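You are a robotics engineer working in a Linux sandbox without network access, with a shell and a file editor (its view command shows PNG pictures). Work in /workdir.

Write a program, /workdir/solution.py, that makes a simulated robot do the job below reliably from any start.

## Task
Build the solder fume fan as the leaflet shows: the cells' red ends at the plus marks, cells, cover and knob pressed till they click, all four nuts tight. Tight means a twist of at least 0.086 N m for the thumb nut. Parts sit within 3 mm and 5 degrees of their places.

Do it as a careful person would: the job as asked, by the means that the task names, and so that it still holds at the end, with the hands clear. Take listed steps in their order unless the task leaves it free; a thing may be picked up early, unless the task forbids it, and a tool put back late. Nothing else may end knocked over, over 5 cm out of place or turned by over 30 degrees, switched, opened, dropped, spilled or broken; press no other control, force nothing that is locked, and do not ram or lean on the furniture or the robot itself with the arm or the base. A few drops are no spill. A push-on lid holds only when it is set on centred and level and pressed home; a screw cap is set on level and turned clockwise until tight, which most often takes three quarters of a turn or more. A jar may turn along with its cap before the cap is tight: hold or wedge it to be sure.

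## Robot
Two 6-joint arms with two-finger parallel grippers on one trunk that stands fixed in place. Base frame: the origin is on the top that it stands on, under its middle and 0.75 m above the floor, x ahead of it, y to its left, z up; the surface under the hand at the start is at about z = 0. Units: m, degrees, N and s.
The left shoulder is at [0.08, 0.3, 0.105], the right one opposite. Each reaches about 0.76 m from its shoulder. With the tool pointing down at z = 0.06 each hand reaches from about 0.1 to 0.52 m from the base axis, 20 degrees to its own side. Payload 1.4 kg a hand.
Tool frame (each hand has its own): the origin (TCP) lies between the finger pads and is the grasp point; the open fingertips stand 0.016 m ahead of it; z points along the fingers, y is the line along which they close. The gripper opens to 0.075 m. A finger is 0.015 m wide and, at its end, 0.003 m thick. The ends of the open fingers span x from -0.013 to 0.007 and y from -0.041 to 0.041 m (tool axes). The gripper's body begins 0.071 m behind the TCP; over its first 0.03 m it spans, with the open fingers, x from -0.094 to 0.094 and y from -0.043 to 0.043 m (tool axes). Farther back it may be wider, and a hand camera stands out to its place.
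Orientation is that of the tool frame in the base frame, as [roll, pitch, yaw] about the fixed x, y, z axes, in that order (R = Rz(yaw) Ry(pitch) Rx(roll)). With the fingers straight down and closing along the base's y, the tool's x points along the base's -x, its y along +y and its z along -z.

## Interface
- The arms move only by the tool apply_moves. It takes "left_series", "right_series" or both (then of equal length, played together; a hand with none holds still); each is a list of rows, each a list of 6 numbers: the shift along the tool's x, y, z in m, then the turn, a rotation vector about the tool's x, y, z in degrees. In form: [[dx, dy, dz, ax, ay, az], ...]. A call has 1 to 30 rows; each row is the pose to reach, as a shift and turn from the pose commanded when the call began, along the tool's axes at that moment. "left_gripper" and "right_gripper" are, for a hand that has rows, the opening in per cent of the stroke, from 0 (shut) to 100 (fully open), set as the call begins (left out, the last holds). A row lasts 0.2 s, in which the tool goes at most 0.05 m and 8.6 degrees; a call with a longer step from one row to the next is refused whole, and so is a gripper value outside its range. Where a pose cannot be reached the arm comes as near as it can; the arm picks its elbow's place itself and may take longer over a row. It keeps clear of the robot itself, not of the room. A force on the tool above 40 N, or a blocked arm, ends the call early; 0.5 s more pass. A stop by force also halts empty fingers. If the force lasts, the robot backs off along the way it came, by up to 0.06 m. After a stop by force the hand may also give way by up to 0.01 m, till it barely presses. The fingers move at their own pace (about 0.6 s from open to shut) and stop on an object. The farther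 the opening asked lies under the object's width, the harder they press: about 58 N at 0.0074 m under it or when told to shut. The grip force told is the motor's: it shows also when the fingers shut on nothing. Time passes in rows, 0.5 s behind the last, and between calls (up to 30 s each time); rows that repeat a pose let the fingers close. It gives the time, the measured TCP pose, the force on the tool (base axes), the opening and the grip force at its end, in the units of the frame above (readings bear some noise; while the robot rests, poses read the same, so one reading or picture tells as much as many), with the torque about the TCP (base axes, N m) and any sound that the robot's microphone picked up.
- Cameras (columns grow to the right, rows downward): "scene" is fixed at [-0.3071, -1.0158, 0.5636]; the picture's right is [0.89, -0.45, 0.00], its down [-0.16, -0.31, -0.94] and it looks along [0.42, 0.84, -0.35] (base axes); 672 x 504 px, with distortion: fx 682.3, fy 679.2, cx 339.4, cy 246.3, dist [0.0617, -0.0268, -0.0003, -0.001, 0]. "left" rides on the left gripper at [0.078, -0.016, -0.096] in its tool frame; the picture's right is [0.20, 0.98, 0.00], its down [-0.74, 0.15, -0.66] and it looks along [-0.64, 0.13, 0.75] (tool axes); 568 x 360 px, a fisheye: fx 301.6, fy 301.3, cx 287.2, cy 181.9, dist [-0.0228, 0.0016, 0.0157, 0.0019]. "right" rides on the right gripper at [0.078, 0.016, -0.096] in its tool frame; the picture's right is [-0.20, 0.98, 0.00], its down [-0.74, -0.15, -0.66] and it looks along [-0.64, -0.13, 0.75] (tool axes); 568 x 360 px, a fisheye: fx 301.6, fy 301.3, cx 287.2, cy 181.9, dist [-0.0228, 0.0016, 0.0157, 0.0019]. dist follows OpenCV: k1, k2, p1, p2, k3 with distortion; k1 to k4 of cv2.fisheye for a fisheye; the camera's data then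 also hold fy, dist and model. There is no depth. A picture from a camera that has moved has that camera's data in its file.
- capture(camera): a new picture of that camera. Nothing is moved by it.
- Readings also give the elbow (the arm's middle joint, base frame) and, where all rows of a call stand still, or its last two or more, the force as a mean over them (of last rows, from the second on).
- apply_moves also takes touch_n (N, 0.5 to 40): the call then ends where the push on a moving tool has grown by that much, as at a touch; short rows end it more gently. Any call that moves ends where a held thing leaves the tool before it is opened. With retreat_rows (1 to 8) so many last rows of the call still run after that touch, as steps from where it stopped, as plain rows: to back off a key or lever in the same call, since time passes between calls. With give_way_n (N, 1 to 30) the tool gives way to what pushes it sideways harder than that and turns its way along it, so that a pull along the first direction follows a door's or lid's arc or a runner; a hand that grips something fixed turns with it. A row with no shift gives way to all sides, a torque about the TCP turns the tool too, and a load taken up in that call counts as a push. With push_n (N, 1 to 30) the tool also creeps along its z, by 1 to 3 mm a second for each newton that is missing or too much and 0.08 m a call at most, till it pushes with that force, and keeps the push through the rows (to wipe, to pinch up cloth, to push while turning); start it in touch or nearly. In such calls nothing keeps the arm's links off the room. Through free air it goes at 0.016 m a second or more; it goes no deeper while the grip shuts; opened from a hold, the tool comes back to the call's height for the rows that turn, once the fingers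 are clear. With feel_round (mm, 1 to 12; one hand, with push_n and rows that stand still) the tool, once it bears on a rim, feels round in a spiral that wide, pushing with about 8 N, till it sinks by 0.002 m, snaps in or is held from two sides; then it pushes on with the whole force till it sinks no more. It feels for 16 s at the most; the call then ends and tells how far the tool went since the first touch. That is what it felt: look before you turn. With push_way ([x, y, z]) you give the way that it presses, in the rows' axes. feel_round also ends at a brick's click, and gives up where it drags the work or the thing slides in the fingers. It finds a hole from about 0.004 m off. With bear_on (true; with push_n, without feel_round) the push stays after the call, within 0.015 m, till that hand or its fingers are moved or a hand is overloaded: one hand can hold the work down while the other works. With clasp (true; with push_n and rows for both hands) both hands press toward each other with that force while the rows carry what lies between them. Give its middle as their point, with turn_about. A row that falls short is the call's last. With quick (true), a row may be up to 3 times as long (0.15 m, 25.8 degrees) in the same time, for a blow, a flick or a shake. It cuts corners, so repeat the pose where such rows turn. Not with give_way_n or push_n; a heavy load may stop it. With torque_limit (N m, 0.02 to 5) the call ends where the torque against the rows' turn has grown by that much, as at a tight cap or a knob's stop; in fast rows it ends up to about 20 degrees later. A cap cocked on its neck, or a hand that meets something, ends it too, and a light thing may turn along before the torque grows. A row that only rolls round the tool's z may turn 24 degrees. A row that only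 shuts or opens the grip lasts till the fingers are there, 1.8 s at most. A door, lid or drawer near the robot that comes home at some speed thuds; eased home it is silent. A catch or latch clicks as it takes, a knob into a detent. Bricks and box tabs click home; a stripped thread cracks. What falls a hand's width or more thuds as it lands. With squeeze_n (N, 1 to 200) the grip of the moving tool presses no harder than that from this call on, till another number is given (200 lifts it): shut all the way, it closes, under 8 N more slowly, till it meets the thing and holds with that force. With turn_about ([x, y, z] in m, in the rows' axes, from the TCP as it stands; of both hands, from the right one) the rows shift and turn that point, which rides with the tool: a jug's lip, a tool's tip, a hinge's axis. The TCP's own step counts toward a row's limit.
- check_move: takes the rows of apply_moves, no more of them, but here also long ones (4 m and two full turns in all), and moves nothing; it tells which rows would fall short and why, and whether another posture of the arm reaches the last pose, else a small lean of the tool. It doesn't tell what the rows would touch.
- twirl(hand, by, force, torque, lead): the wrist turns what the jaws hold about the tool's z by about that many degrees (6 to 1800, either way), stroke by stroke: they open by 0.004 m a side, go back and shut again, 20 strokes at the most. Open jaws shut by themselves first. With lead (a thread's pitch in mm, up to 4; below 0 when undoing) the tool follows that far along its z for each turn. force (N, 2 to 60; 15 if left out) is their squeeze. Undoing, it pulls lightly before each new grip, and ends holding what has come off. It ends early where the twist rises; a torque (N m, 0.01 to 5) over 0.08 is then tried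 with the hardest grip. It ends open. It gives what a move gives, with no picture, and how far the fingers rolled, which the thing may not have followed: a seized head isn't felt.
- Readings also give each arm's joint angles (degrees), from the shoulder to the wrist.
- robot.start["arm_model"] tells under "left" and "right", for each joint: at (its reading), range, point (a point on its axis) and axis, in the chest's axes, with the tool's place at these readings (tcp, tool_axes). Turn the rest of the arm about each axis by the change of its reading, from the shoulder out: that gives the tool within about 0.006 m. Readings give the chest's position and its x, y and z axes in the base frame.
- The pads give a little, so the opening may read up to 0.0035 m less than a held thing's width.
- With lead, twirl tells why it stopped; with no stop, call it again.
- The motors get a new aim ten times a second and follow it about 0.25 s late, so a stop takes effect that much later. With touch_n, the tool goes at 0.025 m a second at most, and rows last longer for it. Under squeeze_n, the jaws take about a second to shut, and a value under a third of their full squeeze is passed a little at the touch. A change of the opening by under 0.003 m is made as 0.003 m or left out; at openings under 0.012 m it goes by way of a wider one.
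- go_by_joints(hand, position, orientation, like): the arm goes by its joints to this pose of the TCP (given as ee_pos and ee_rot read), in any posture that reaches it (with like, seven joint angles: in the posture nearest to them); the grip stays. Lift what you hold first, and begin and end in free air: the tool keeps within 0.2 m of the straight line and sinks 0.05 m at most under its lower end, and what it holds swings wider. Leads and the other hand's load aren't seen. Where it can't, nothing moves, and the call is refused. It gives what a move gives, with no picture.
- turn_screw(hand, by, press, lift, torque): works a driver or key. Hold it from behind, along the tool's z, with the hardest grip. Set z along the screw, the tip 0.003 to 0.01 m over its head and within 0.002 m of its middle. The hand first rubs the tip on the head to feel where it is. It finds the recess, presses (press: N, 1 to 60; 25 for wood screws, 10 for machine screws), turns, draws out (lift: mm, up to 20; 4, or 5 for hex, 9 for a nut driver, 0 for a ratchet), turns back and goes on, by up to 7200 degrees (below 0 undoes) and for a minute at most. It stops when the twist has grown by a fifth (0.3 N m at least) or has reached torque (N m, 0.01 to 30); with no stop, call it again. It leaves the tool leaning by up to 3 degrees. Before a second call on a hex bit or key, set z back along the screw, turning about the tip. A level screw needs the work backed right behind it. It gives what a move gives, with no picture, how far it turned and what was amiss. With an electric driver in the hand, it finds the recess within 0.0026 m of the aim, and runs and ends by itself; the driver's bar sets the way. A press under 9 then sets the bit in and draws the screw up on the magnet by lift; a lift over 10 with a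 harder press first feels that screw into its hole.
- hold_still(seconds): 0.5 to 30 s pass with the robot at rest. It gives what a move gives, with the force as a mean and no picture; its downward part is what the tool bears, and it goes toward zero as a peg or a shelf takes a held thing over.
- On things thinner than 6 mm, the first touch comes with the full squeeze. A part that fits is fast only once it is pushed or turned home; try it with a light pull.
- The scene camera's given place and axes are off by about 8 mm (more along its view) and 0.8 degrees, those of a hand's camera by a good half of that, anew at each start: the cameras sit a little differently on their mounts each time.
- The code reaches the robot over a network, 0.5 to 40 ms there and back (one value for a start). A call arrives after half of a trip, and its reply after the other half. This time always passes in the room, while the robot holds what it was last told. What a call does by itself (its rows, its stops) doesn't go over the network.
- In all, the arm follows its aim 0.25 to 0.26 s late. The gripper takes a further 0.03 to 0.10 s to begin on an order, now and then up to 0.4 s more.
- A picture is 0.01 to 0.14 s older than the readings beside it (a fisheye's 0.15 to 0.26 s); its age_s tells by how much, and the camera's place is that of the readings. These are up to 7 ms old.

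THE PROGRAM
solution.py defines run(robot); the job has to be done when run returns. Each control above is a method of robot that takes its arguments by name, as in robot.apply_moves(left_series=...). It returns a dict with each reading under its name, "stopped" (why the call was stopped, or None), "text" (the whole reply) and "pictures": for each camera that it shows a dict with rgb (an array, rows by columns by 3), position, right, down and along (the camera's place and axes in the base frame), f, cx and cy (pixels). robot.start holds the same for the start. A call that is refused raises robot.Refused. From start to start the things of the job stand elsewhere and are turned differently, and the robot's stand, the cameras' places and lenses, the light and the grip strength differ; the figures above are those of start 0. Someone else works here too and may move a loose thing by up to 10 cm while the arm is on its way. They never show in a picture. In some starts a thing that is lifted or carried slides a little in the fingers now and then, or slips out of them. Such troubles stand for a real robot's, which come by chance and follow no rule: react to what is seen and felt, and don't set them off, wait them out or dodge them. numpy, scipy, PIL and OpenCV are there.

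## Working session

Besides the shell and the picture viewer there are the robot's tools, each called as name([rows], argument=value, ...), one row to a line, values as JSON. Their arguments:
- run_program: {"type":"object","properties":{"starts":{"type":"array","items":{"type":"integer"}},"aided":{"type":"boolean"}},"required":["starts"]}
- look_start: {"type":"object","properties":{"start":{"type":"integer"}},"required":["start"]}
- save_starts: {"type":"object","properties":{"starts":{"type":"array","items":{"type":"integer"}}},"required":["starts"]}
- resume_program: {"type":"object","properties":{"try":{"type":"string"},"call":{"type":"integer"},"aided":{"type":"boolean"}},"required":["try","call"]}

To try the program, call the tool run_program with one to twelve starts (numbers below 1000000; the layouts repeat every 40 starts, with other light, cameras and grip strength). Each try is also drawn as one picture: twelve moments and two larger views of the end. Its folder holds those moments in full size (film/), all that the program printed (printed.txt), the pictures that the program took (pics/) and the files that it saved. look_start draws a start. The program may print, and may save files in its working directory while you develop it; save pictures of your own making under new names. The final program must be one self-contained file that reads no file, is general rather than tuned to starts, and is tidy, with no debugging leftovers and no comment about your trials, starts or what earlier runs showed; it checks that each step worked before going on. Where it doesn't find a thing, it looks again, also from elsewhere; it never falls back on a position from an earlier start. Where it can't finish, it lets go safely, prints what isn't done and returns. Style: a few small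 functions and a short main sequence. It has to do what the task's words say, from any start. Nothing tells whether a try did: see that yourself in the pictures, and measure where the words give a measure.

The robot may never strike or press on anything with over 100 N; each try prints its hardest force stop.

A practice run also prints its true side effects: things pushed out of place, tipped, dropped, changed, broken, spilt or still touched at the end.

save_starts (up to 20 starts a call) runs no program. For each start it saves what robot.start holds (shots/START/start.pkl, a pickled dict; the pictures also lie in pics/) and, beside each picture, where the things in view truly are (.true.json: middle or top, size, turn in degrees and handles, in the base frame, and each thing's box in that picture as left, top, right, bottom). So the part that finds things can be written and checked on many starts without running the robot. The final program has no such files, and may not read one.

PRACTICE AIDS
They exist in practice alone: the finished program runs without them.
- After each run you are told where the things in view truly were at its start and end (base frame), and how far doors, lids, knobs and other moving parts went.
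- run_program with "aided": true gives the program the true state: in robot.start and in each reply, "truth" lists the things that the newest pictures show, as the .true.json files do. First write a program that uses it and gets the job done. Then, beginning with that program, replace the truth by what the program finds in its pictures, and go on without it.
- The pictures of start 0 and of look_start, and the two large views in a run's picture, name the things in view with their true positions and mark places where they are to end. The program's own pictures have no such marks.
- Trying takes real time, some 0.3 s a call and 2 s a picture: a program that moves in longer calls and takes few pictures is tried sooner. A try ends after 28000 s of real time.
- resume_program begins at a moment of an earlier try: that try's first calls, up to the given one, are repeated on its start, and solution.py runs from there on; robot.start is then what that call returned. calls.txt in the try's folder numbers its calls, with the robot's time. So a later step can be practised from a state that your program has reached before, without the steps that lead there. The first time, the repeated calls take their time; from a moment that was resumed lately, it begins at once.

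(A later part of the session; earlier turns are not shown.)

run_program(starts=[0,2,3,5,15,18,24,37], aided=true)

```text
start 0: the program ran to its end; ended at 1247 s after 807 calls; force stops 0; side effects: none; picture: runs/027_start0/film.png
truly, at the start (base frame, m): fume fan base middle [0.19, -0.067, 0.037], turned -170.0 degrees; rubber spacer middle [0.224, 0.082, 0.005], turned 175.0 degrees; rubber spacer middle [0.174, 0.088, 0.005], turned 149.0 degrees; rubber spacer middle [0.181, 0.051, 0.005], turned 111.0 degrees; rubber spacer middle [0.32, -0.083, 0.005], turned 92.0 degrees; square fan middle [0.465, 0.112, 0.013], turned -55.0 degrees; filter frame middle [0.471, -0.158, 0.006], turned -156.0 degrees; carbon filter middle [0.042, -0.099, 0.005], turned -76.0 degrees; fan guard middle [0.368, 0.022, 0.016], turned -92.0 degrees; round cell middle [0.352, 0.121, 0.014], turned -92.0 degrees; round cell middle [0.39, 0.12, 0.014], turned 88.0 degrees; thumb nut middle [0.135, 0.119, 0.006], turned 124.0 degrees; thumb nut middle [0.123, 0.021, 0.006], turned -149.0 degrees; thumb nut middle [0.195, 0.136, 0.006], turned -33.0 degrees; thumb nut middle [0.273, 0.154, 0.006], turned 137.0 degrees; cell cover middle [0.34, -0.17, 0.012], turned -139.0 degrees
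truly, at the end (base frame, m): fume fan base middle [0.19, -0.068, 0.037], turned -170.0 degrees; rubber spacer middle [0.179, -0.103, 0.021], turned 38.0 degrees; rubber spacer middle [0.121, -0.063, 0.021], turned 153.0 degrees; rubber spacer middle [0.17, -0.054, 0.021], turned 43.0 degrees; rubber spacer middle [0.13, -0.112, 0.021], turned 164.0 degrees; square fan middle [0.15, -0.083, 0.038], turned -80.0 degrees; filter frame middle [0.15, -0.083, 0.056], turned -79.0 degrees; carbon filter middle [0.268, 0.04, 0.005], turned 59.0 degrees; fan guard middle [0.369, 0.022, 0.016], turned -92.0 degrees; thumb nut middle [0.135, 0.119, 0.006], turned 124.0 degrees; thumb nut middle [0.123, 0.021, 0.006], turned -149.0 degrees; thumb nut middle [0.195, 0.136, 0.006], turned -33.0 degrees; thumb nut middle [0.273, 0.154, 0.006], turned 137.0 degrees; cell cover middle [0.23, -0.068, 0.028], turned -170.0 degrees; speed knob middle [0.179, -0.035, 0.026], turned -50.0 degrees; arcade stick case middle [0.277, 0.365, 0.042], turned -90.0 degrees
182 Setback: the left hand was stopped (stopped in row 2 (left hand): the held thing left the tool; the commanded pose is now the measured one).
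249 Setback: the right hand was stopped (stopped in row 3 (right hand): the held thing left the tool; the commanded pose is now the measured one).
385 Setback: the filter did not go in.
431 Setback: the filter did not go in.
476 Setback: the filter did not go in.
523 Setback: the filter did not go in.
572 Setback: the filter did not go in.
616 Setback: the filter did not go in.
663 Setback: the filter did not go in.
709 Setback: the filter did not go in.
753 Setback: the filter did not go in.
799 Setback: the filter did not go in.
805 Giving up: the filter could not be fitted.
807 Not done: filter, guard, nut, nut, nut, nut.

start 2: the program ran to its end; ended at 637 s after 351 calls; force stops 0; side effects: none; picture: runs/027_start2/film.png
truly, at the start (base frame, m): fume fan base middle [0.266, -0.012, 0.037], turned -94.0 degrees; rubber spacer middle [0.456, -0.051, 0.005], turned -135.0 degrees; rubber spacer middle [0.145, -0.124, 0.005], turned -117.0 degrees; rubber spacer middle [0.165, 0.061, 0.005], turned 25.0 degrees; rubber spacer middle [0.377, -0.09, 0.005], turned -40.0 degrees; square fan middle [0.474, 0.105, 0.013], turned -61.0 degrees; filter frame middle [0.374, -0.017, 0.006], turned 20.0 degrees; carbon filter middle [0.061, -0.164, 0.005], turned 129.0 degrees; fan guard middle [0.365, 0.073, 0.016], turned -90.0 degrees; round cell middle [0.298, 0.19, 0.009], turned -53.0 degrees; round cell middle [0.384, 0.171, 0.014], turned 90.0 degrees; thumb nut middle [0.111, 0.169, 0.006], turned 130.0 degrees; thumb nut middle [0.209, 0.135, 0.006], turned -149.0 degrees; thumb nut middle [0.2, 0.173, 0.006], turned 87.0 degrees; thumb nut middle [0.282, 0.127, 0.006], turned -101.0 degrees; cell cover middle [0.348, -0.167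, 0.012], turned -63.0 degrees
truly, at the end (base frame, m): fume fan base middle [0.266, -0.012, 0.037], turned -93.0 degrees; rubber spacer middle [0.181, 0.021, 0.005], turned -83.0 degrees; rubber spacer middle [0.295, -0.081, 0.021], turned 169.0 degrees; rubber spacer middle [0.297, -0.018, 0.021], turned -25.0 degrees; rubber spacer middle [0.286, -0.035, 0.022], turned -62.0 degrees; square fan middle [0.474, 0.105, 0.013], turned -61.0 degrees; filter frame middle [0.374, -0.017, 0.006], turned 20.0 degrees; carbon filter middle [0.061, -0.164, 0.005], turned 129.0 degrees; fan guard middle [0.365, 0.073, 0.016], turned -90.0 degrees; thumb nut middle [0.111, 0.169, 0.006], turned 130.0 degrees; thumb nut middle [0.209, 0.135, 0.006], turned -149.0 degrees; thumb nut middle [0.2, 0.173, 0.006], turned 87.0 degrees; thumb nut middle [0.282, 0.127, 0.006], turned -101.0 degrees; cell cover middle [0.276, 0.027, 0.028], turned -93.0 degrees; speed knob middle [0.232, -0.014, 0.026], turned 158.0 degrees; arcade stick case middle [0.277, 0.365, 0.042], turned -90.0 degrees
167 Setback: the left hand was stopped (stopped in row 2 (left hand): the held thing left the tool; the commanded pose is now the measured one).
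170 Setback: the spacer is not where it should be.
182 Setback: the left hand was stopped (stopped in row 2 (left hand): the held thing left the tool; the commanded pose is now the measured one).
185 Setback: the spacer is not where it should be.
212 Setback: the spacer is not where it should be.
252 Setback: the spacer was not found.
262 Setback: the spacer is not where it should be.
298 Setback: the right hand was stopped (stopped in row 5 (right hand): the held thing left the tool; the commanded pose is now the measured one).
334 Setback: the spacer did not go home.
349 Setback: the left hand was stopped (stopped in row 2 (left hand): the held thing left the tool; the commanded pose is now the measured one).
349 Giving up: the spacer could not be fitted.
351 Not done: spacer, spacer, spacer, fan, frame, filter, guard, nut, nut, nut, nut.

start 3: the program ran to its end; ended at 1413 s after 662 calls; force stops 0; side effects: none; picture: runs/027_start3/film.png
truly, at the start (base frame, m): fume fan base middle [0.251, -0.008, 0.037], turned -94.0 degrees; rubber spacer middle [0.374, -0.25, 0.005], turned -174.0 degrees; rubber spacer middle [0.454, -0.167, 0.005], turned 37.0 degrees; rubber spacer middle [0.15, 0.024, 0.005], turned 106.0 degrees; rubber spacer middle [0.378, -0.09, 0.005], turned -16.0 degrees; square fan middle [0.467, 0.094, 0.013], turned -78.0 degrees; filter frame middle [0.469, -0.017, 0.006], turned -86.0 degrees; carbon filter middle [0.152, -0.033, 0.005], turned -3.0 degrees; fan guard middle [0.373, 0.04, 0.016], turned -87.0 degrees; round cell middle [0.349, 0.136, 0.014], turned -87.0 degrees; round cell middle [0.387, 0.138, 0.014], turned 93.0 degrees; thumb nut middle [0.251, 0.207, 0.006], turned 124.0 degrees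; thumb nut middle [0.094, 0.044, 0.006], turned 108.0 degrees; thumb nut middle [0.226, 0.103, 0.006], turned -85.0 degrees; thumb nut middle [0.169, 0.149, 0.006], turned -143.0 degrees; cell cover middle [0.294, -0.173, 0.012], turned -86.0 degrees
truly, at the end (base frame, m): fume fan base middle [0.251, -0.008, 0.037], turned -94.0 degrees; rubber spacer middle [0.374, -0.25, 0.005], turned -174.0 degrees; rubber spacer middle [0.234, -0.023, 0.021], turned -118.0 degrees; rubber spacer middle [0.279, -0.077, 0.021], turned 37.0 degrees; rubber spacer middle [0.283, -0.027, 0.021], turned -114.0 degrees; square fan middle [0.467, 0.094, 0.013], turned -78.0 degrees; filter frame middle [0.469, -0.017, 0.006], turned -86.0 degrees; carbon filter middle [0.128, -0.085, 0.005], turned -6.0 degrees; fan guard middle [0.373, 0.04, 0.016], turned -87.0 degrees; thumb nut middle [0.251, 0.207, 0.006], turned 124.0 degrees; thumb nut middle [0.094, 0.044, 0.006], turned 108.0 degrees; thumb nut middle [0.226, 0.103, 0.006], turned -85.0 degrees; thumb nut middle [0.169, 0.149, 0.006], turned -143.0 degrees; cell cover middle [0.262, 0.032, 0.028], turned -94.0 degrees; speed knob middle [0.217, -0.009, 0.026], turned -33.0 degrees; arcade stick case middle [0.277, 0.365, 0.042], turned -90.0 degrees
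189 Setback: the spacer was not found.
230 Setback: the spacer was not found.
271 Setback: the spacer was not found.
289 Setback: the right hand was stopped (stopped in row 2 (right hand): the held thing left the tool; the commanded pose is now the measured one).
322 Setback: the right hand was stopped (stopped in row 4 (right hand): the held thing left the tool; the commanded pose is now the measured one).
359 Setback: the right hand was stopped (stopped in row 2 (right hand): the held thing left the tool; the commanded pose is now the measured one).
389 Setback: the spacer is not where it should be.
423 Setback: the spacer was not found.
441 Setback: the spacer is not where it should be.
453 Setback: the spacer is not where it should be.
467 Setback: the spacer is not where it should be.
501 Setback: the spacer was not found.
541 Setback: the spacer was not found.
581 Setback: the spacer was not found.
621 Setback: the spacer was not found.
661 Setback: the spacer was not found.
661 Giving up: the spacer could not be fitted.
662 Not done: spacer, fan, frame, filter, guard, nut, nut, nut, nut.

start 5: the program ran to its end; ended at 914 s after 469 calls; force stops 0; side effects: none; picture: runs/027_start5/film.png
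truly, at the start (base frame, m): fume fan base middle [0.257, -0.023, 0.037], turned -88.0 degrees; rubber spacer middle [0.072, -0.003, 0.005], turned 137.0 degrees; rubber spacer middle [0.182, -0.124, 0.005], turned -151.0 degrees; rubber spacer middle [0.394, -0.059, 0.005], turned 158.0 degrees; rubber spacer middle [0.497, -0.102, 0.005], turned -89.0 degrees; square fan middle [0.474, 0.132, 0.013], turned 171.0 degrees; filter frame middle [0.466, 0.007, 0.006], turned -88.0 degrees; carbon filter middle [0.137, 0.13, 0.005], turned 29.0 degrees; fan guard middle [0.369, 0.064, 0.016], turned -92.0 degrees; round cell middle [0.284, 0.173, 0.009], turned 57.0 degrees; round cell middle [0.391, 0.161, 0.014], turned 88.0 degrees; thumb nut middle [0.135, 0.052, 0.006], turned 22.0 degrees; thumb nut middle [0.233, 0.091, 0.006], turned -93.0 degrees; thumb nut middle [0.248, 0.179, 0.006], turned -150.0 degrees; thumb nut middle [0.271, 0.11, 0.006], turned 127.0 degrees; cell cover middle [0.339, -0.181, 0.012], turned 5.0 degrees
truly, at the end (base frame, m): fume fan base middle [0.257, -0.023, 0.037], turned -88.0 degrees; rubber spacer middle [0.241, -0.041, 0.021], turned 103.0 degrees; rubber spacer middle [0.293, -0.088, 0.021], turned 144.0 degrees; rubber spacer middle [0.291, -0.039, 0.021], turned 118.0 degrees; rubber spacer middle [0.492, -0.076, 0.006], turned -82.0 degrees; square fan middle [0.474, 0.132, 0.013], turned 171.0 degrees; filter frame middle [0.456, -0.055, 0.006], turned -89.0 degrees; carbon filter middle [0.137, 0.13, 0.005], turned 29.0 degrees; fan guard middle [0.369, 0.064, 0.016], turned -92.0 degrees; thumb nut middle [0.135, 0.052, 0.006], turned 22.0 degrees; thumb nut middle [0.233, 0.091, 0.006], turned -93.0 degrees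; thumb nut middle [0.248, 0.179, 0.006], turned -150.0 degrees; thumb nut middle [0.271, 0.11, 0.006], turned 127.0 degrees; cell cover middle [0.264, 0.018, 0.028], turned 93.0 degrees; speed knob middle [0.223, -0.028, 0.026], turned 1.0 degrees; arcade stick case middle [0.277, 0.365, 0.042], turned -90.0 degrees
123 Setback: the fingers did not get down round the knob.
156 Setback: the right hand was stopped (stopped in row 3 (right hand): the held thing left the tool; the commanded pose is now the measured one).
196 Setback: the left hand was stopped (stopped in row 2 (left hand): the held thing left the tool; the commanded pose is now the measured one).
234 Setback: the right hand was stopped (stopped in row 3 (right hand): the held thing left the tool; the commanded pose is now the measured one).
237 Setback: the spacer is not where it should be.
245 Setback: the spacer is not where it should be.
260 Setback: the right hand was stopped (right hand out of reach, approached as far as the arm can).
273 Setback: the spacer needs another grip.
318 Setback: the spacer is not where it should be.
325 Setback: the spacer is not where it should be.
333 Setback: the spacer is not where it should be.
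343 Setback: the spacer is not where it should be.
350 Setback: the spacer is not where it should be.
388 Setback: the spacer was not found.
431 Setback: the spacer was not found.
438 Setback: the spacer is not where it should be.
448 Setback: the spacer is not where it should be.
467 Setback: the fingers did not get down round the spacer.
467 Giving up: the spacer could not be fitted.
469 Not done: spacer, fan, frame, filter, guard, nut, nut, nut, nut.

start 15: the program ran to its end; ended at 586 s after 300 calls; force stops 0; side effects: none; picture: runs/027_start15/film.png
truly, at the start (base frame, m): fume fan base middle [0.255, -0.088, 0.037], turned -99.0 degrees; rubber spacer middle [0.127, -0.289, 0.005], turned -78.0 degrees; rubber spacer middle [0.275, -0.248, 0.005], turned -52.0 degrees; rubber spacer middle [0.165, -0.178, 0.005], turned -88.0 degrees; rubber spacer middle [0.148, 0.005, 0.005], turned -78.0 degrees; square fan middle [0.464, 0.043, 0.013], turned -91.0 degrees; filter frame middle [0.468, -0.111, 0.006], turned 173.0 degrees; carbon filter middle [0.371, -0.119, 0.005], turned -128.0 degrees; fan guard middle [0.371, 0.018, 0.016], turned -95.0 degrees; round cell middle [0.289, 0.123, 0.009], turned -82.0 degrees; round cell middle [0.398, 0.114, 0.014], turned 85.0 degrees; thumb nut middle [0.141, 0.058, 0.006], turned -118.0 degrees; thumb nut middle [0.151, 0.138, 0.006], turned -29.0 degrees; thumb nut middle [0.221, 0.138, 0.006], turned -93.0 degrees; thumb nut middle [0.268, 0.101, 0.006], turned -65.0 degrees; cell cover middle [0.461, -0.234, 0.012], turned 11.0 degrees
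truly, at the end (base frame, m): fume fan base middle [0.255, -0.087, 0.037], turned -99.0 degrees; rubber spacer middle [0.127, -0.289, 0.005], turned -78.0 degrees; rubber spacer middle [0.276, -0.159, 0.021], turned -67.0 degrees; rubber spacer middle [0.095, -0.194, 0.006], turned -87.0 degrees; rubber spacer middle [0.285, -0.11, 0.021], turned -123.0 degrees; square fan middle [0.464, 0.043, 0.013], turned -91.0 degrees; filter frame middle [0.468, -0.111, 0.006], turned 173.0 degrees; carbon filter middle [0.371, -0.119, 0.005], turned -128.0 degrees; fan guard middle [0.371, 0.018, 0.016], turned -94.0 degrees; thumb nut middle [0.141, 0.058, 0.006], turned -118.0 degrees; thumb nut middle [0.151, 0.138, 0.006], turned -29.0 degrees; thumb nut middle [0.221, 0.138, 0.006], turned -93.0 degrees; thumb nut middle [0.268, 0.101, 0.006], turned -65.0 degrees; cell cover middle [0.27, -0.049, 0.028], turned 81.0 degrees; speed knob middle [0.221, -0.086, 0.026], turned 141.0 degrees; arcade stick case middle [0.277, 0.315, 0.042], turned -90.0 degrees
178 Setback: the left hand was stopped (stopped in row 5 (left hand): the held thing left the tool; the commanded pose is now the measured one).
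186 Setback: the left hand was stopped (stopped in row 5 (left hand): the held thing left the tool; the commanded pose is now the measured one).
194 Setback: the left hand was stopped (stopped in row 2 (left hand): the held thing left the tool; the commanded pose is now the measured one).
232 Setback: the right hand was stopped (stopped in row 3 (right hand): the held thing left the tool; the commanded pose is now the measured one).
235 Setback: the spacer is not where it should be.
251 Setback: the spacer is not where it should be.
267 Setback: the spacer is not where it should be.
273 Setback: no way leads to a pose.
278 Setback: no way leads to a pose.
284 Setback: no way leads to a pose.
290 Setback: no way leads to a pose.
294 Setback: no way leads to a pose.
298 Setback: no way leads to a pose.
298 Giving up: the spacer could not be fitted.
300 Not done: spacer, spacer, fan, frame, filter, guard, nut, nut, nut, nut.

start 18: the program ran to its end; ended at 686 s after 381 calls; force stops 0; side effects: none; picture: runs/027_start18/film.png
truly, at the start (base frame, m): fume fan base middle [0.167, 0.036, 0.037], turned 177.0 degrees; rubber spacer middle [0.215, -0.059, 0.005], turned -67.0 degrees; rubber spacer middle [0.265, -0.116, 0.005], turned 111.0 degrees; rubber spacer middle [0.124, -0.171, 0.005], turned 8.0 degrees; rubber spacer middle [0.06, -0.096, 0.005], turned 163.0 degrees; square fan middle [0.462, 0.121, 0.013], turned 114.0 degrees; filter frame middle [0.462, -0.043, 0.006], turned -88.0 degrees; carbon filter middle [0.365, -0.078, 0.005], turned -151.0 degrees; fan guard middle [0.359, 0.041, 0.016], turned -92.0 degrees; round cell middle [0.343, 0.14, 0.014], turned -92.0 degrees; round cell middle [0.381, 0.139, 0.014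], turned 88.0 degrees; thumb nut middle [0.139, 0.22, 0.006], turned -76.0 degrees; thumb nut middle [0.161, 0.149, 0.006], turned -111.0 degrees; thumb nut middle [0.332, 0.213, 0.006], turned 167.0 degrees; thumb nut middle [0.291, 0.026, 0.006], turned 121.0 degrees; cell cover middle [0.382, -0.164, 0.012], turned -92.0 degrees
truly, at the end (base frame, m): fume fan base middle [0.166, 0.035, 0.037], turned 177.0 degrees; rubber spacer middle [0.098, 0.005, 0.021], turned -71.0 degrees; rubber spacer middle [0.319, -0.082, 0.006], turned -167.0 degrees; rubber spacer middle [0.278, -0.015, 0.006], turned 68.0 degrees; rubber spacer middle [0.148, 0.003, 0.021], turned 59.0 degrees; square fan middle [0.462, 0.121, 0.013], turned 114.0 degrees; filter frame middle [0.462, -0.043, 0.006], turned -88.0 degrees; carbon filter middle [0.365, -0.078, 0.005], turned -151.0 degrees; fan guard middle [0.359, 0.041, 0.016], turned -92.0 degrees; thumb nut middle [0.139, 0.22, 0.006], turned -76.0 degrees; thumb nut middle [0.161, 0.149, 0.006], turned -111.0 degrees; thumb nut middle [0.332, 0.213, 0.006], turned 167.0 degrees; thumb nut middle [0.291, 0.026, 0.006], turned 121.0 degrees; cell cover middle [0.206, 0.025, 0.028], turned 177.0 degrees; speed knob middle [0.164, 0.07, 0.026], turned 96.0 degrees; arcade stick case middle [0.277, 0.365, 0.042], turned -90.0 degrees
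115 Setback: the cover did not go home.
146 Setback: the cover did not go home.
180 Setback: the knob is not where it should be.
216 Setback: the left hand was stopped (stopped in row 2 (left hand): the held thing left the tool; the commanded pose is now the measured one).
247 Setback: the left hand was stopped (stopped in row 2 (left hand): the held thing left the tool; the commanded pose is now the measured one).
260 Setback: the fingers did not get down round the spacer.
305 Setback: the left hand was stopped (stopped in row 1 (left hand): the held thing left the tool; the commanded pose is now the measured one).
306 Setback: the left hand was stopped (stopped in row 1 (left hand): the held thing left the tool; the commanded pose is now the measured one).
309 Setback: the spacer is not where it should be.
318 Setback: the spacer is not where it should be.
328 Setback: the left hand was stopped (stopped in row 5 (left hand): the held thing left the tool; the commanded pose is now the measured one).
337 Setback: the fingers did not get hold of the spacer.
340 Setback: the spacer is not where it should be.
353 Setback: the spacer is not where it should be.
362 Setback: the spacer is not where it should be.
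373 Setback: the left hand was stopped (stopped in row 5 (left hand): the held thing left the tool; the commanded pose is now the measured one).
379 Giving up: the spacer could not be fitted.
381 Not done: spacer, spacer, fan, frame, filter, guard, nut, nut, nut, nut.

start 24: the program ran to its end; ended at 1220 s after 793 calls; force stops 0; side effects: none; picture: runs/027_start24/film.png
truly, at the start (base frame, m): fume fan base middle [0.134, -0.019, 0.037], turned 80.0 degrees; rubber spacer middle [0.148, 0.121, 0.005], turned -86.0 degrees; rubber spacer middle [0.312, 0.004, 0.005], turned -80.0 degrees; rubber spacer middle [0.327, -0.069, 0.005], turned 72.0 degrees; square fan middle [0.466, 0.15, 0.013], turned 76.0 degrees; filter frame middle [0.393, 0.01, 0.006], turned 120.0 degrees; carbon filter middle [0.464, -0.125, 0.005], turned -13.0 degrees; fan guard middle [0.365, 0.123, 0.016], turned -90.0 degrees; round cell middle [0.239, 0.162, 0.009], turned 81.0 degrees; round cell middle [0.384, 0.221, 0.014], turned 90.0 degrees; thumb nut middle [0.136, 0.229, 0.006], turned -65.0 degrees; thumb nut middle [0.22, 0.098, 0.006], turned 142.0 degrees; thumb nut middle [0.235, 0.228, 0.006], turned -129.0 degrees; thumb nut middle [0.303, 0.065, 0.006], turned -36.0 degrees; cell cover middle [0.383, -0.137, 0.012], turned -91.0 degrees; speed knob middle [0.227, 0.01, 0.008], turned 67.0 degrees
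truly, at the end (base frame, m): fume fan base middle [0.134, -0.018, 0.037], turned 80.0 degrees; rubber spacer middle [0.162, 0.045, 0.021], turned -104.0 degrees; rubber spacer middle [0.113, 0.054, 0.021], turned -122.0 degrees; rubber spacer middle [0.104, 0.005, 0.021], turned 103.0 degrees; rubber spacer middle [0.154, -0.004, 0.021], turned 151.0 degrees; square fan middle [0.134, 0.025, 0.038], turned -10.0 degrees; filter frame middle [0.134, 0.025, 0.056], turned 170.0 degrees; carbon filter middle [0.249, -0.065, 0.005], turned -31.0 degrees; fan guard middle [0.365, 0.123, 0.016], turned -90.0 degrees; thumb nut middle [0.136, 0.229, 0.006], turned -65.0 degrees; thumb nut middle [0.22, 0.098, 0.006], turned 142.0 degrees; thumb nut middle [0.235, 0.228, 0.006], turned -129.0 degrees; thumb nut middle [0.303, 0.065, 0.006], turned -36.0 degrees; cell cover middle [0.119, -0.056, 0.028], turned -100.0 degrees; speed knob middle [0.168, -0.02, 0.026], turned 117.0 degrees; arcade stick case middle [0.277, 0.415, 0.042], turned -90.0 degrees
195 Setback: the right hand was stopped (stopped in row 2 (right hand): the held thing left the tool; the commanded pose is now the measured one).
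230 Setback: the right hand was stopped (stopped in row 2 (right hand): the held thing left the tool; the commanded pose is now the measured one).
272 Setback: the left hand was stopped (stopped in row 4 (left hand): the held thing left the tool; the commanded pose is now the measured one).
386 Setback: the filter did not go in.
427 Setback: the filter did not go in.
471 Setback: the filter did not go in.
513 Setback: the filter did not go in.
557 Setback: the filter did not go in.
606 Setback: the filter did not go in.
658 Setback: the filter did not go in.
701 Setback: the filter did not go in.
742 Setback: the filter did not go in.
785 Setback: the filter did not go in.
791 Giving up: the filter could not be fitted.
793 Not done: filter, guard, nut, nut, nut, nut.

start 37: the program ran to its end; ended at 1183 s after 762 calls; force stops 0; side effects: none; picture: runs/027_start37/film.png
truly, at the start (base frame, m): fume fan base middle [0.251, 0.038, 0.037], turned -88.0 degrees; rubber spacer middle [0.072, 0.087, 0.005], turned -159.0 degrees; rubber spacer middle [0.457, -0.103, 0.005], turned -155.0 degrees; rubber spacer middle [0.45, -0.051, 0.005], turned -162.0 degrees; rubber spacer middle [0.146, 0.143, 0.005], turned -160.0 degrees; square fan middle [0.474, 0.14, 0.013], turned -104.0 degrees; filter frame middle [0.483, 0.039, 0.006], turned -100.0 degrees; carbon filter middle [0.225, -0.108, 0.005], turned -47.0 degrees; fan guard middle [0.376, 0.022, 0.016], turned -86.0 degrees; round cell middle [0.35, 0.119, 0.014], turned -86.0 degrees; round cell middle [0.388, 0.121, 0.014], turned 94.0 degrees; thumb nut middle [0.065, 0.125, 0.006], turned 30.0 degrees; thumb nut middle [0.219, 0.167, 0.006], turned -8.0 degrees; thumb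 nut middle [0.108, 0.22, 0.006], turned 81.0 degrees; thumb nut middle [0.29, 0.211, 0.006], turned -136.0 degrees; cell cover middle [0.393, -0.123, 0.012], turned -92.0 degrees
truly, at the end (base frame, m): fume fan base middle [0.251, 0.038, 0.037], turned -88.0 degrees; rubber spacer middle [0.287, -0.029, 0.021], turned 132.0 degrees; rubber spacer middle [0.236, -0.03, 0.021], turned -111.0 degrees; rubber spacer middle [0.235, 0.02, 0.021], turned 67.0 degrees; square fan middle [0.261, -0.004, 0.038], turned -178.0 degrees; filter frame middle [0.261, -0.004, 0.056], turned -178.0 degrees; carbon filter middle [0.33, -0.082, 0.005], turned -60.0 degrees; fan guard middle [0.376, 0.022, 0.016], turned -86.0 degrees; thumb nut middle [0.065, 0.125, 0.006], turned 30.0 degrees; thumb nut middle [0.219, 0.167, 0.006], turned -8.0 degrees; thumb nut middle [0.108, 0.22, 0.006], turned 81.0 degrees; thumb nut middle [0.29, 0.211, 0.006], turned -136.0 degrees; cell cover middle [0.258, 0.078, 0.028], turned -88.0 degrees; speed knob middle [0.217, 0.032, 0.026], turned 98.0 degrees; arcade stick case middle [0.277, 0.415, 0.042], turned -90.0 degrees; green t-shirt middle [0.326, -0.295, 0.024], its own corners (two of the hem, then the upper outer ends) [[0.319, -0.265, 0.001], [0.307, -0.287, 0.001], [0.35, -0.344, 0.001], [0.246, -0.278, 0.007]], the middle of its top edge [0.387, -0.294, 0.01], 23% lying open
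72 Setback: the cell needs another grip.
188 Setback: the left hand was stopped (stopped in row 2 (left hand): the held thing left the tool; the commanded pose is now the measured one).
226 Setback: the right hand was stopped (stopped in row 2 (right hand): the held thing left the tool; the commanded pose is now the measured one).
260 Setback: the fingers did not get hold of the spacer.
386 Setback: the filter did not go in.
405 Setback: the fingers did not get down round the filter.
448 Setback: the filter did not go in.
488 Setback: the filter did not go in.
532 Setback: the filter did not go in.
575 Setback: the filter did not go in.
615 Setback: the filter did not go in.
659 Setback: the filter did not go in.
705 Setback: the filter did not go in.
754 Setback: the filter did not go in.
760 Giving up: the filter could not be fitted.
762 Not done: filter, guard, nut, nut, nut, nut.
```

```bash
cd /workdir; sed -n 1,215p runs/027_start0/notes.txt | cut -c1-210
```

```text
36 t54 stock base:at[194.2 -70.    0.1]-169 trunk:at[ 3.6 -2.9 -0. ]2 cover:at[ 345.4 -172.8   -0.1]42 fan:at[470.1 109.9  -0. ]35 frame:at[ 476.4 -160.5    0. ]24 guard:at[373.3  20.   12.9]-2 cell:at[357.2 11
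36 t54 STEP 0 cell cpu 41 rss 297
36 t54  choose left at[357.2 119.3  14. ]-92 lean 10 head -92 ideal 0.3
38 t0   approach l f0.98 cell 0.68/98 at[356.6 119.5  14. ]-90  
40 t0   approach l f0.81 cell 0.63/100 at[356.3 119.4  14.1]-90  
42 t0   approach l f0.61 cell 0.53/101 at[356.4 119.2  14.1]-90  
43 t96    grip 0.0 -> 16.9 58N
45 t0   pick l f0.80 cell 0.57/72 in[-8.2 1.4 8.1|0.2 -1.0 0.4]  
48 t0   enter l f0.71 cell 0.66/72 in[-1.7 0.6 1.6|0.2 -0.4 0.4] base 0.00/0 at[194.  -69.9   0.2]-170  
50 t0   enter l f0.64 cell 0.67/71 in[-1.3 0.3 1.1|0.1 -0.0 0.2] base 0.00/0 at[194.2 -69.8   0.2]-169  
52 t0   enter l f0.65 cell 0.64/72 in[-1.3 0.2 1.1|0.1 -0.1 0.1] base 0.82/389 at[194.3 -69.9   0.1]-169  lastmiss[-1.0 -1.2 -0.0|0.0 0.0 -0.3]
54 t0   enter l f0.67 cell 0.68/72 in[-1.4 0.2 1.2|0.1 -0.2 0.1] base 0.80/402 at[194.2 -69.9   0.1]-169  lastmiss[0.6 -1.5 -0.0|-0.0 0.0 0.0]
55 t114    move 5.0 h 6.2 [0.0, -0.4, 0.5] gap 16.9
56 t116    move -4.0 h 4.4 [0.9, -2.2, 4.5] gap 16.9
57 t118    move -10.0 h 3.5 [0.7, -2.4, 7.2] gap 16.9
58 t119    move -16.0 h -0.4 [0.1, -0.1, 7.0] gap 16.9
59 t121    heard snap F [ 0.2 -1.4  7.6]
59 t121    move -22.0 h -1.8 [0.2, -1.4, 7.6] gap 16.9
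60 t123    move -3.8 h -1.3 [-0.7, 4.8, -1.0] gap 16.9
61 t124    grip 23.0 -> 23.0 0N
63 t0   finish l f0.79 cell 0.85/85 on[-40.9  23.2  27. ] y0 t0.8 base 0.88/544 at[194.3 -70.    0.1]-169  
63 t0 STEP 1 cell cpu 44 rss 297
63 t0  choose left at[394.9 117.7  14. ]88 lean 0 head -92 ideal 0.9
66 t0   approach l f0.90 cell 0.64/94 at[394.8 117.7  13.9]89  
68 t0   approach l f0.67 cell 0.75/98 at[395.1 117.5  13.8]89  
70 t0   approach l f0.40 cell 0.70/100 at[395.1 117.3  13.6]90  
71 t138    grip 0.0 -> 16.9 58N
73 t0   pick l f0.80 cell 0.75/77 in[-0.2 0.3 0.7|0.0 -0.3 0.4]  
76 t0   enter l f0.79 cell 0.93/78 in[-0.3 0.3 0.9|-0.0 -0.0 0.3] base 0.79/192 at[194.6 -70.    0.3]-169  
78 t0   enter l f0.75 cell 0.91/78 in[-0.3 0.3 0.9|-0.0 -0.0 0.3] base 0.84/209 at[194.5 -70.    0.3]-169  
80 t0   enter l f0.74 cell 0.88/78 in[-0.2 0.3 0.9|-0.0 0.0 0.3] base 0.85/217 at[194.5 -69.9   0.4]-169  lastmiss[-0.9 -1.2 -0.0|-0.0 0.0 -0.2]
81 t154    move 5.0 h 7.7 [0.2, -0.3, 0.7] gap 16.9
82 t155    move -4.0 h 4.0 [2.6, -4.2, 4.9] gap 16.9
83 t157    move -10.0 h 3.0 [0.0, 0.0, 6.1] gap 16.9
84 t159    move -16.0 h 2.4 [0.3, -0.1, 8.5] gap 16.9
85 t161    heard snap F [-0.2  1.4  7.7]
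85 t161    move -22.0 h -2.7 [-0.2, 1.4, 7.7] gap 16.9
86 t163    move -4.7 h -1.8 [-1.6, 3.1, 0.6] gap 16.9
87 t164    grip 23.0 -> 23.0 0N
89 t0   finish l f0.89 cell 0.89/84 on[-40.6  -7.2  26.1] y0 t1.0 base 0.79/183 at[194.2 -70.1   0.4]-169  
89 t0 STEP 2 cover cpu 46 rss 297
89 t0  choose right at[ 345.7 -172.5   -0.1]42 lean 10 head 42 ideal 1.7
93 t0   approach r f1.00 cover 0.97/129 at[ 345.6 -172.3   -0.2]42  
95 t0   approach r f0.99 cover 0.96/133 at[ 345.7 -172.3   -0.2]42  
97 t0   approach r f0.97 cover 0.96/134 at[ 345.8 -172.3   -0.2]42  
98 t181    grip 0.0 -> 56.9 58N
100 t0   pick r f0.96 cover 0.87/119 in[-0.1 -0.2 0.0|0.1 -0.1 -0.0]  
103 t0   enter r f0.93 cover 0.97/119 in[-0.2 -0.2 0.1|0.1 -0.2 -0.0] base 0.76/132 at[194.2 -69.9   0.4]-169  
105 t0   enter r f0.95 cover 0.95/119 in[-0.2 -0.2 0.2|0.1 -0.1 -0.0] base 0.75/143 at[194.2 -69.9   0.3]-170  
106 t192    move 13.0 h 13.8 [0.3, -1.3, 0.6] gap 56.9
107 t194    move -4.0 h 0.6 [-0.7, -1.0, 3.4] gap 56.9
108 t196    move -10.0 h 0.2 [1.1, 0.3, 7.1] gap 56.9
109 t197    move -16.0 h -0.1 [1.7, 1.5, 12.6] gap 56.9
110 t199    heard snap F [ 0.5 -0.3 15. ]
110 t199    move -22.0 h -1.0 [0.5, -0.3, 15.0] gap 56.9
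111 t201    move -3.0 h -0.4 [-3.5, -4.0, -1.2] gap 56.9
112 t203    grip 63.0 -> 63.0 0N
114 t0   finish r f0.94 cover 0.96/125 on[-40.    8.1  16. ] y-180 t0.2 base 0.93/103 at[194.1 -70.    0.3]-169  
114 t0 STEP 3 knob cpu 48 rss 297
114 t0  choose right at[453.8  39.1  -0.1]-0 lean -10 head -75 ideal 1.5
117 t0   approach r f0.91 knob 0.90/40 at[453.5  39.3  -0.1]-1  
119 t0   approach r f0.75 knob 0.83/42 at[453.6  39.4  -0.2]-2  
121 t0   approach r f0.56 knob 0.85/43 at[453.4  39.4  -0.4]-2  
123 t0   approach r f0.56 knob 0.83/44 at[453.5  39.3  -0.5]-4  lastmiss[0.5 1.2 2.4|0.0 -0.0 -0.1]
125 t0   approach r f0.55 knob 0.80/44 at[453.5  39.4  -0.7]-6  lastmiss[0.2 0.9 0.9|-0.0 -0.0 -1.8]
126 t220    grip 0.0 -> 15.1 58N
128 t0   pick r f0.97 knob 0.90/28 in[-0.8 -0.3 -1.0|-0.1 -0.2 -0.0]  
132 t0   enter r f0.86 knob 0.99/28 in[-0.6 -0.3 -1.5|-0.0 -0.6 -0.0] base 0.94/348 at[194.3 -70.2   0.2]-169  
134 t0   enter r f0.82 knob 0.96/28 in[-0.5 -0.3 -1.7|0.0 -0.8 0.0] base 0.92/361 at[194.2 -70.1   0.1]-169  
136 t0   enter r f0.88 knob 0.99/28 in[-0.5 -0.3 -1.8|0.1 -0.8 0.0] base 0.91/350 at[194.  -70.2   0.1]-169  lastmiss[-1.6 1.0 -0.0|-0.0 -0.0 0.0]
137 t239    move 2.6 h 4.7 [0.2, -1.8, 0.6] gap 15.1
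138 t241    move -4.0 h -1.1 [1.2, 1.2, 1.8] gap 15.1
139 t242    move -10.0 h -1.6 [1.0, 3.4, 5.7] gap 15.1
140 t244    move -16.0 h -2.3 [1.9, 4.8, 9.3] gap 15.1
141 t246    move -22.0 h -2.6 [0.6, 4.4, 11.1] gap 15.1
142 t248    heard snap F [ 0.1  2.7 14.1]
142 t248    move -28.0 h -3.5 [0.1, 2.7, 14.1] gap 15.1
143 t250    move -5.5 h -2.3 [-1.9, -4.6, 0.1] gap 15.1
144 t251    grip 21.5 -> 21.2 0N
146 t0   finish r f0.98 knob 0.90/39 on[  3.9 -34.3  16.9] y-15 t0.5 base 0.95/350 at[194.2 -70.2   0.1]-169  
146 t0 STEP 4 spacer cpu 52 rss 297
146 t0  choose right at[325.3 -85.3   0.2]4 lean 0 head 34 ideal 0.9
149 t0   approach r f0.91 spacer 0.98/45 at[325.2 -85.3   0.2]4  
151 t0   approach r f0.91 spacer 0.99/49 at[325.1 -85.4   0.2]3  
153 t0   approach r f0.78 spacer 0.87/51 at[325.  -85.3   0.3]4  
154 t269    grip 10.5 -> 11.2 6N
156 t0   pick r f0.92 spacer 0.82/31 in[-0.1 -0.0 -0.2|-0.1 -0.7 -0.0]  
159 t0   enter r f0.82 spacer 0.95/31 in[-0.2 -0.1 -0.1|-0.1 -1.2 -0.0] base 0.83/491 at[194.3 -70.2   0.1]-169  
161 t0   enter r f0.65 spacer 0.88/31 in[-0.4 -0.1 0.1|-0.1 -1.4 -0.0] base 0.80/465 at[194.4 -70.2   0.1]-169  
163 t0   enter r f0.64 spacer 0.89/31 in[-0.5 -0.1 0.2|-0.1 -1.6 -0.0] base 0.80/450 at[194.3 -70.2   0.1]-169  lastmiss[0.7 -0.4 -0.0|-0.0 -0.0 0.0]
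165 t0   enter r f0.63 spacer 0.90/31 in[-0.5 -0.2 0.3|-0.1 -1.8 -0.0] base 0.81/447 at[194.2 -70.1   0. ]-169  lastmiss[0.3 1.1 -0.0|-0.0 -0.0 0.0]
166 t286    move 50.0 h 51.3 [0.1, -1.2, 0.5] gap 11.5
167 t288    move 32.0 h 32.8 [0.5, -0.3, 1.2] gap 11.5
168 t290    move 14.0 h 15.3 [0.1, -0.8, 1.9] gap 11.5
169 t292    move -4.0 h -0.3 [0.0, -0.1, 2.7] gap 11.5
170 t293    move -2.3 h -0.2 [-0.5, -0.7, 1.7] gap 11.5
171 t294    grip 17.8 -> 17.6 0N
173 t0   finish r f0.66 spacer 0.99/37 on[66.9 33.  16. ] y-120 t0.5 base 0.76/472 at[194.3 -70.1   0. ]-169  
173 t0 STEP 5 spacer cpu 59 rss 297
173 t0  choose left at[228.8  80.3   0. ]-3 lean 0 head -48 ideal 1.8
177 t0   approach l f0.99 spacer 0.95/45 at[228.7  80.4   0. ]-3  
179 t0   approach l f0.97 spacer 0.82/49 at[228.6  80.4   0.1]-2  
181 t0   approach l f0.86 spacer 0.87/51 at[228.5  80.5   0.2]-2  
182 t316 !! Setback: the left hand was stopped (stopped in row 2 (left hand): the held thing left the tool; the commanded pose is now the measured one). @try_step,mount,pick,grip,send
182 t316  choose left at[228.5  80.5   0.2]-2 lean 0 head -47 ideal 1.8
184 t324    heard thud F [-0.4  0.5  0.3]
185 t0   approach l f0.98 spacer 0.95/46 at[228.4  81.3   0.3]-3  
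187 t0   approach l f0.99 spacer 0.88/50 at[228.2  81.5   0.3]-3  
189 t0   approach l f0.86 spacer 0.89/50 at[228.2  81.4   0.4]-2  
190 t330    grip 10.5 -> 11.5 6N
192 t0   pick l f0.91 spacer 0.67/32 in[-0.5 -0.0 -0.1|0.0 -0.5 0.0]  
195 t0   enter l f0.77 spacer 0.71/32 in[-0.6 0.0 -0.2|0.0 -1.2 0.0] base 0.87/392 at[194.4 -70.3   0.1]-169  
197 t0   enter l f0.78 spacer 0.78/31 in[-0.6 0.0 -0.2|0.0 -1.7 0.0] base 0.88/402 at[194.6 -70.2   0.2]-169  
199 t0   enter l f0.75 spacer 0.71/30 in[-0.6 0.0 -0.3|0.0 -2.2 0.0] base 0.88/410 at[194.8 -70.1   0.2]-169  lastmiss[0.2 1.0 -0.0|0.0 -0.0 -0.0]
200 t346    move 50.0 h 50.3 [0.7, -0.6, 1.3] gap 12.2
201 t348    move 32.0 h 46.0 [0.9, -5.5, 7.8] gap 12.2
202 t350    move 14.0 h 16.4 [-0.6, -0.8, 0.4] gap 12.2
203 t352    move -4.0 h -0.5 [-0.2, -0.6, 1.8] gap 12.2
204 t353    move -2.5 h -0.5 [0.4, -0.8, 0.1] gap 12.2
205 t355    grip 17.8 -> 17.3 0N
207 t0   finish l f0.75 spacer 0.89/37 on[16.9 32.9 16. ] y45 t0.5 base 0.86/427 at[194.5 -70.3   0.3]-169  
207 t0 STEP 6 spacer cpu 70 rss 297
207 t0  choose left at[184.9  48.7   0. ]1 lean 0 head -59 ideal 5.0
210 t0   approach l f0.84 spacer 0.95/46 at[184.6  48.6   0. ]1  
212 t0   approach l f0.88 spacer 0.94/50 at[184.6  48.7   0.1]1  
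214 t0   approach l f0.74 spacer 0.84/51 at[184.5  48.7   0.1]1  
216 t0   approach l f0.68 spacer 0.83/50 at[184.6  48.8   0.2]1  lastmiss[-0.9 3.0 -0.3|0.0 0.0 0.4]
218 t0   approach l f0.67 spacer 0.77/50 at[184.4  48.7   0.4]1  lastmiss[0.7 0.8 1.3|0.0 -0.0 0.1]
219 t376    grip 10.5 -> 11.5 6N
221 t0   pick l f0.80 spacer 0.70/30 in[-0.1 0.0 -0.2|-0.0 -0.1 -0.0]  
224 t0   enter l f0.81 spacer 0.76/32 in[-0.1 0.1 -0.4|0.0 -1.0 0.0] base 0.83/375 at[194.4 -70.5   0.3]-170  
226 t0   enter l f0.71 spacer 0.77/32 in[-0.2 0.2 -0.3|0.1 -1.2 0.0] base 0.81/326 at[194.6 -70.3   0.4]-169  
228 t0   enter l f0.69 spacer 0.75/32 in[-0.3 0.2 -0.1|0.1 -1.5 0.0] base 0.82/328 at[194.5 -70.2   0.4]-169  lastmiss[0.9 -0.2 -0.0|0.0 -0.0 0.0]
229 t390    move 50.0 h 51.9 [-0.2, 0.0, -0.2] gap 11.9
230 t392    move 32.0 h 35.2 [0.4, 1.1, 0.2] gap 11.9
231 t394    move 14.0 h 16.7 [1.3, 0.0, 1.1] gap 11.9
232 t396    move -4.0 h 0.1 [0.1, -1.0, 1.8] gap 11.9
233 t397    move -1.9 h 0.2 [0.7, -2.2, 2.3] gap 11.9
234 t399    grip 17.8 -> 18.0 0N
236 t0   finish l f0.61 spacer 0.86/36 on[ 16.7 -16.9  16.1] y105 t0.8 base 0.82/384 at[194.5 -70.2   0.5]-170  
236 t0 STEP 7 spacer cpu 76 rss 297
236 t0  choose right at[178.3  85.3   0. ]-2 lean 0 head 73 ideal 0.7
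240 t0   approach r f0.85 spacer 0.97/45 at[178.4  85.1   0. ]-2  
242 t0   approach r f0.82 spacer 0.99/50 at[178.1  85.    0.1]-1  
244 t0   approach r f0.69 spacer 0.87/51 at[178.4  85.    0.1]-1  
246 t0   approach r f0.67 spacer 0.90/51 at[178.1  84.8   0.2]-1  lastmiss[2.1 2.2 0.1|0.0 0.0 0.5]
248 t0   approach r f0.70 spacer 0.90/51 at[178.2  84.9   0.3]-0  lastmiss[1.0 0.7 1.5|0.0 0.0 -0.2]
249 t422 !! Setback: the right hand was stopped (stopped in row 3 (right hand): the held thing left the tool; the commanded pose is now the measured one). @try_step,mount,pick,grip,send
249 t422  choose right at[178.2  84.9   0.3]-0 lean 0 head 75 ideal 0.7
251 t428    heard thud F [0.8 0.  0.8]
252 t0   approach r f0.89 spacer 0.97/45 at[177.9  87.4   0.3]-1  
254 t0   approach r f0.76 spacer 0.97/49 at[177.8  87.3   0.4]-1  
256 t0   approach r f0.69 spacer 0.96/51 at[177.6  87.3   0.6]-1  
258 t0   approach r f0.68 spacer 0.89/51 at[177.5  87.2   0.7]-0  lastmiss[-0.9 -0.6 -0.8|-0.0 0.0 0.4]
259 t435    grip 10.5 -> 11.2 5N
261 t0   pick r f0.84 spacer 0.95/31 in[-0.0 0.0 0.0|-0.0 -0.4 -0.0]  
264 t0   enter r f0.98 spacer 0.96/31 in[-0.1 0.0 -0.1|-0.1 -0.8 -0.0] base 0.88/505 at[194.3 -70.1   0.1]-169  
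266 t0   enter r f0.95 spacer 0.95/31 in[-0.1 0.0 -0.0|-0.1 -0.9 -0.0] base 0.89/508 at[194.2 -70.1  -0. ]-169  
268 t0   enter r f0.93 spacer 0.95/31 in[-0.2 0.0 0.1|-0.1 -1.2 -0.0] base 0.90/506 at[194.  -70.1  -0. ]-169  lastmiss[-0.9 -0.2 -0.0|-0.0 -0.0 0.0]
270 t0   enter r f0.95 spacer 0.96/31 in[-0.3 -0.0 0.2|-0.1 -1.4 -0.0] base 0.89/508 at[194.4 -70.   -0.1]-169  lastmiss[-0.4 1.1 -0.0|-0.0 -0.0 0.0]
272 t0   enter r f0.98 spacer 0.95/31 in[-0.3 -0.0 0.2|-0.1 -1.3 -0.0] base 0.89/509 at[194.3 -70.2  -0. ]-169  lastmiss[0.8 0.0 -0.0|-0.0 -0.0 -0.0]
273 t454    move 50.0 h 50.8 [0.0, 0.6, 0.4] gap 11.5
274 t456    move 32.0 h 34.2 [0.4, 0.1, 0.9] gap 11.5
275 t459    move 14.0 h 15.5 [-0.5, -0.5, 0.2] gap 11.5
276 t461    move -4.0 h 0.6 [-1.0, 0.2, 3.3] gap 11.5
277 t462    move -1.4 h 0.7 [-0.8, -1.3, 2.2] gap 11.5
278 t463    grip 17.8 -> 17.6 0N
280 t0   finish r f0.98 spacer 0.91/38 on[ 66.9 -17.1  16.3] y180 t0.6 base 0.89/510 at[194.2 -70.1   0. ]-169  
280 t0 STEP 8 fan cpu 84 rss 297
280 t0  choose left at[470.1 109.9  -0.1]35 lean 10 head -55 ideal 1.5
284 t0   approach l f0.96 fan 0.88/174 at[469.6 109.9  -0.1]35  
286 t0   approach l f0.91 fan 0.89/180 at[469.6 110.2   0. ]35  
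288 t0   approach l f0.94 fan 0.87/183 at[469.6 110.3   0.1]35  
290 t0   approach l f0.95 fan 0.84/183 at[469.7 110.4   0.2]35  lastmiss[-0.3 2.5 -1.2|0.0 0.0 0.1]
292 t0   approach l f0.95 fan 0.86/183 at[469.6 110.5   0.2]35  lastmiss[0.5 2.1 0.9|0.0 -0.0 0.0]
294 t0   approach l f0.93 fan 0.86/183 at[469.7 110.4   0.2]35  lastmiss[0.3 1.3 0.9|-0.0 -0.0 0.3]
295 t484    grip 0.0 -> 59.0 58N
297 t0   pick l f0.85 fan 0.79/168 in[1.1 0.2 -0.7|-0.1 0.1 -0.1]  
300 t0   enter l f0.79 fan 0.77/168 in[1.2 0.2 -0.7|-0.1 0.1 -0.1] base 0.79/324 at[194.1 -70.2   0.2]-169  
302 t0   enter l f0.77 fan 0.68/168 in[1.2 0.2 -0.7|-0.1 -0.0 -0.1] base 0.77/278 at[194.  -70.1   0.3]-170  
304 t0   enter l f0.79 fan 0.73/168 in[1.1 0.2 -0.6|-0.1 0.0 -0.1] base 0.76/265 at[194.  -70.1   0.4]-170  lastmiss[1.6 1.8 -0.0|-0.0 0.0 0.4]
306 t0   enter l f0.83 fan 0.68/168 in[1.2 0.2 -0.7|-0.2 0.0 -0.1] base 0.78/283 at[193.8 -70.    0.4]-170  lastmiss[2.0 -0.8 -0.0|-0.0 0.0 0.2]
307 t502    move 41.0 h 40.7 [0.0, 0.1, 0.9] gap 59.0
308 t504    move 18.5 h 19.2 [0.2, 0.3, 0.2] gap 59.0
309 t506    move -4.0 h -0.5 [-0.4, -1.0, 1.2] gap 59.0
310 t507    move -2.5 h -0.5 [-0.7, 2.2, -0.1] gap 59.0
311 t509    grip 65.0 -> 65.2 0N
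313 t0   finish l f0.91 fan 0.62/155 on[41.7  8.7 24.3] y180 t0.4 base 0.77/200 at[193.8 -70.1   0.4]-170  
313 t0 STEP 9 frame cpu 86 rss 297
313 t0  choose right at[ 476.4 -160.4    0.1]24 lean 20 head 24 ideal 1.1
317 t0   approach r f0.91 frame 0.99/223 at[ 475.6 -161.     0.1]24  
319 t0   approach r f0.91 frame 1.00/225 at[ 475.4 -160.3    0. ]24  
321 t0   approach r f0.92 frame 0.98/226 at[ 475.6 -160.6    0.1]24  
322 t526    grip 0.0 -> 58.7 58N
324 t0   pick r f0.77 frame 0.91/213 in[-0.5 -0.1 0.3|-0.1 -0.0 -0.0]  
327 t0   enter r f0.93 frame 0.73/213 in[-0.5 -0.1 0.2|-0.0 0.0 0.0] base 0.71/136 at[194.1 -70.2   0.5]-169  
329 t0   enter r f0.91 frame 0.82/213 in[-0.4 -0.1 0.2|-0.0 0.0 0.0] base 0.57/128 at[194.1 -70.4   0.4]-169  
331 t0   enter r f0.94 frame 0.80/213 in[-0.4 -0.1 0.2|-0.0 0.1 0.0] base 0.57/129 at[194.2 -70.3   0.5]-169  lastmiss[0.2 0.8 -0.0|0.0 0.0 0.3]
333 t0   enter r f0.91 frame 0.81/213 in[-0.4 -0.1 0.2|-0.0 0.1 0.1] base 0.61/127 at[194.4 -70.3   0.4]-169  lastmiss[-0.8 -1.8 -0.0|0.0 0.0 -0.0]
334 t544    move 16.0 h 17.5 [0.0, 0.1, -0.2] gap 58.7
335 t546    move -4.0 h -0.0 [1.0, 1.6, 3.9] gap 58.7
336 t547    move -2.0 h -0.0 [-0.9, -0.6, 3.1] gap 58.7
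337 t548    grip 65.0 -> 64.8 0N
339 t0   finish r f0.94 frame 0.85/203 on[42.1  7.9 50.2] y-90 t0.1 base 0.69/151 at[194.4 -70.4   0.5]-169  
339 t0 STEP 10 filter cpu 88 rss 297
339 t0  choose left at[  46.3 -102.    -0.2]14 lean 10 head -166 ideal 0.9
344 t0   approach l f0.89 filter 0.89/78 at[  46.7 -101.9   -0.1]14  
346 t0   approach l f0.80 filter 0.82/79 at[  46.7 -101.7   -0.1]14  
348 t0   approach l f0.74 filter 0.67/79 at[  46.4 -102.    -0. ]14  
350 t0   approach l f0.74 filter 0.70/79 at[  46.7 -101.8   -0. ]14  lastmiss[0.5 1.1 -2.0|0.0 -0.0 0.2]
352 t0   approach l f0.63 filter 0.68/79 at[  46.5 -102.     0.1]14  lastmiss[0.4 1.0 -1.4|0.0 -0.0 0.2]
354 t0   approach l f0.72 filter 0.72/79 at[  46.6 -101.8    0.1]14  lastmiss[0.0 -1.6 1.9|0.0 -0.0 0.2]
355 t574    grip 36.0 -> 38.2 16N
357 t0   pick l f0.85 filter 0.80/64 in[-0.4 -0.1 -0.0|-0.0 0.1 -0.1]  
360 t0   enter l f0.86 filter 0.63/64 in[-0.5 -0.0 -0.0|0.0 0.7 -0.1] base 0.74/124 at[194.  -69.9   0.4]-169  
```

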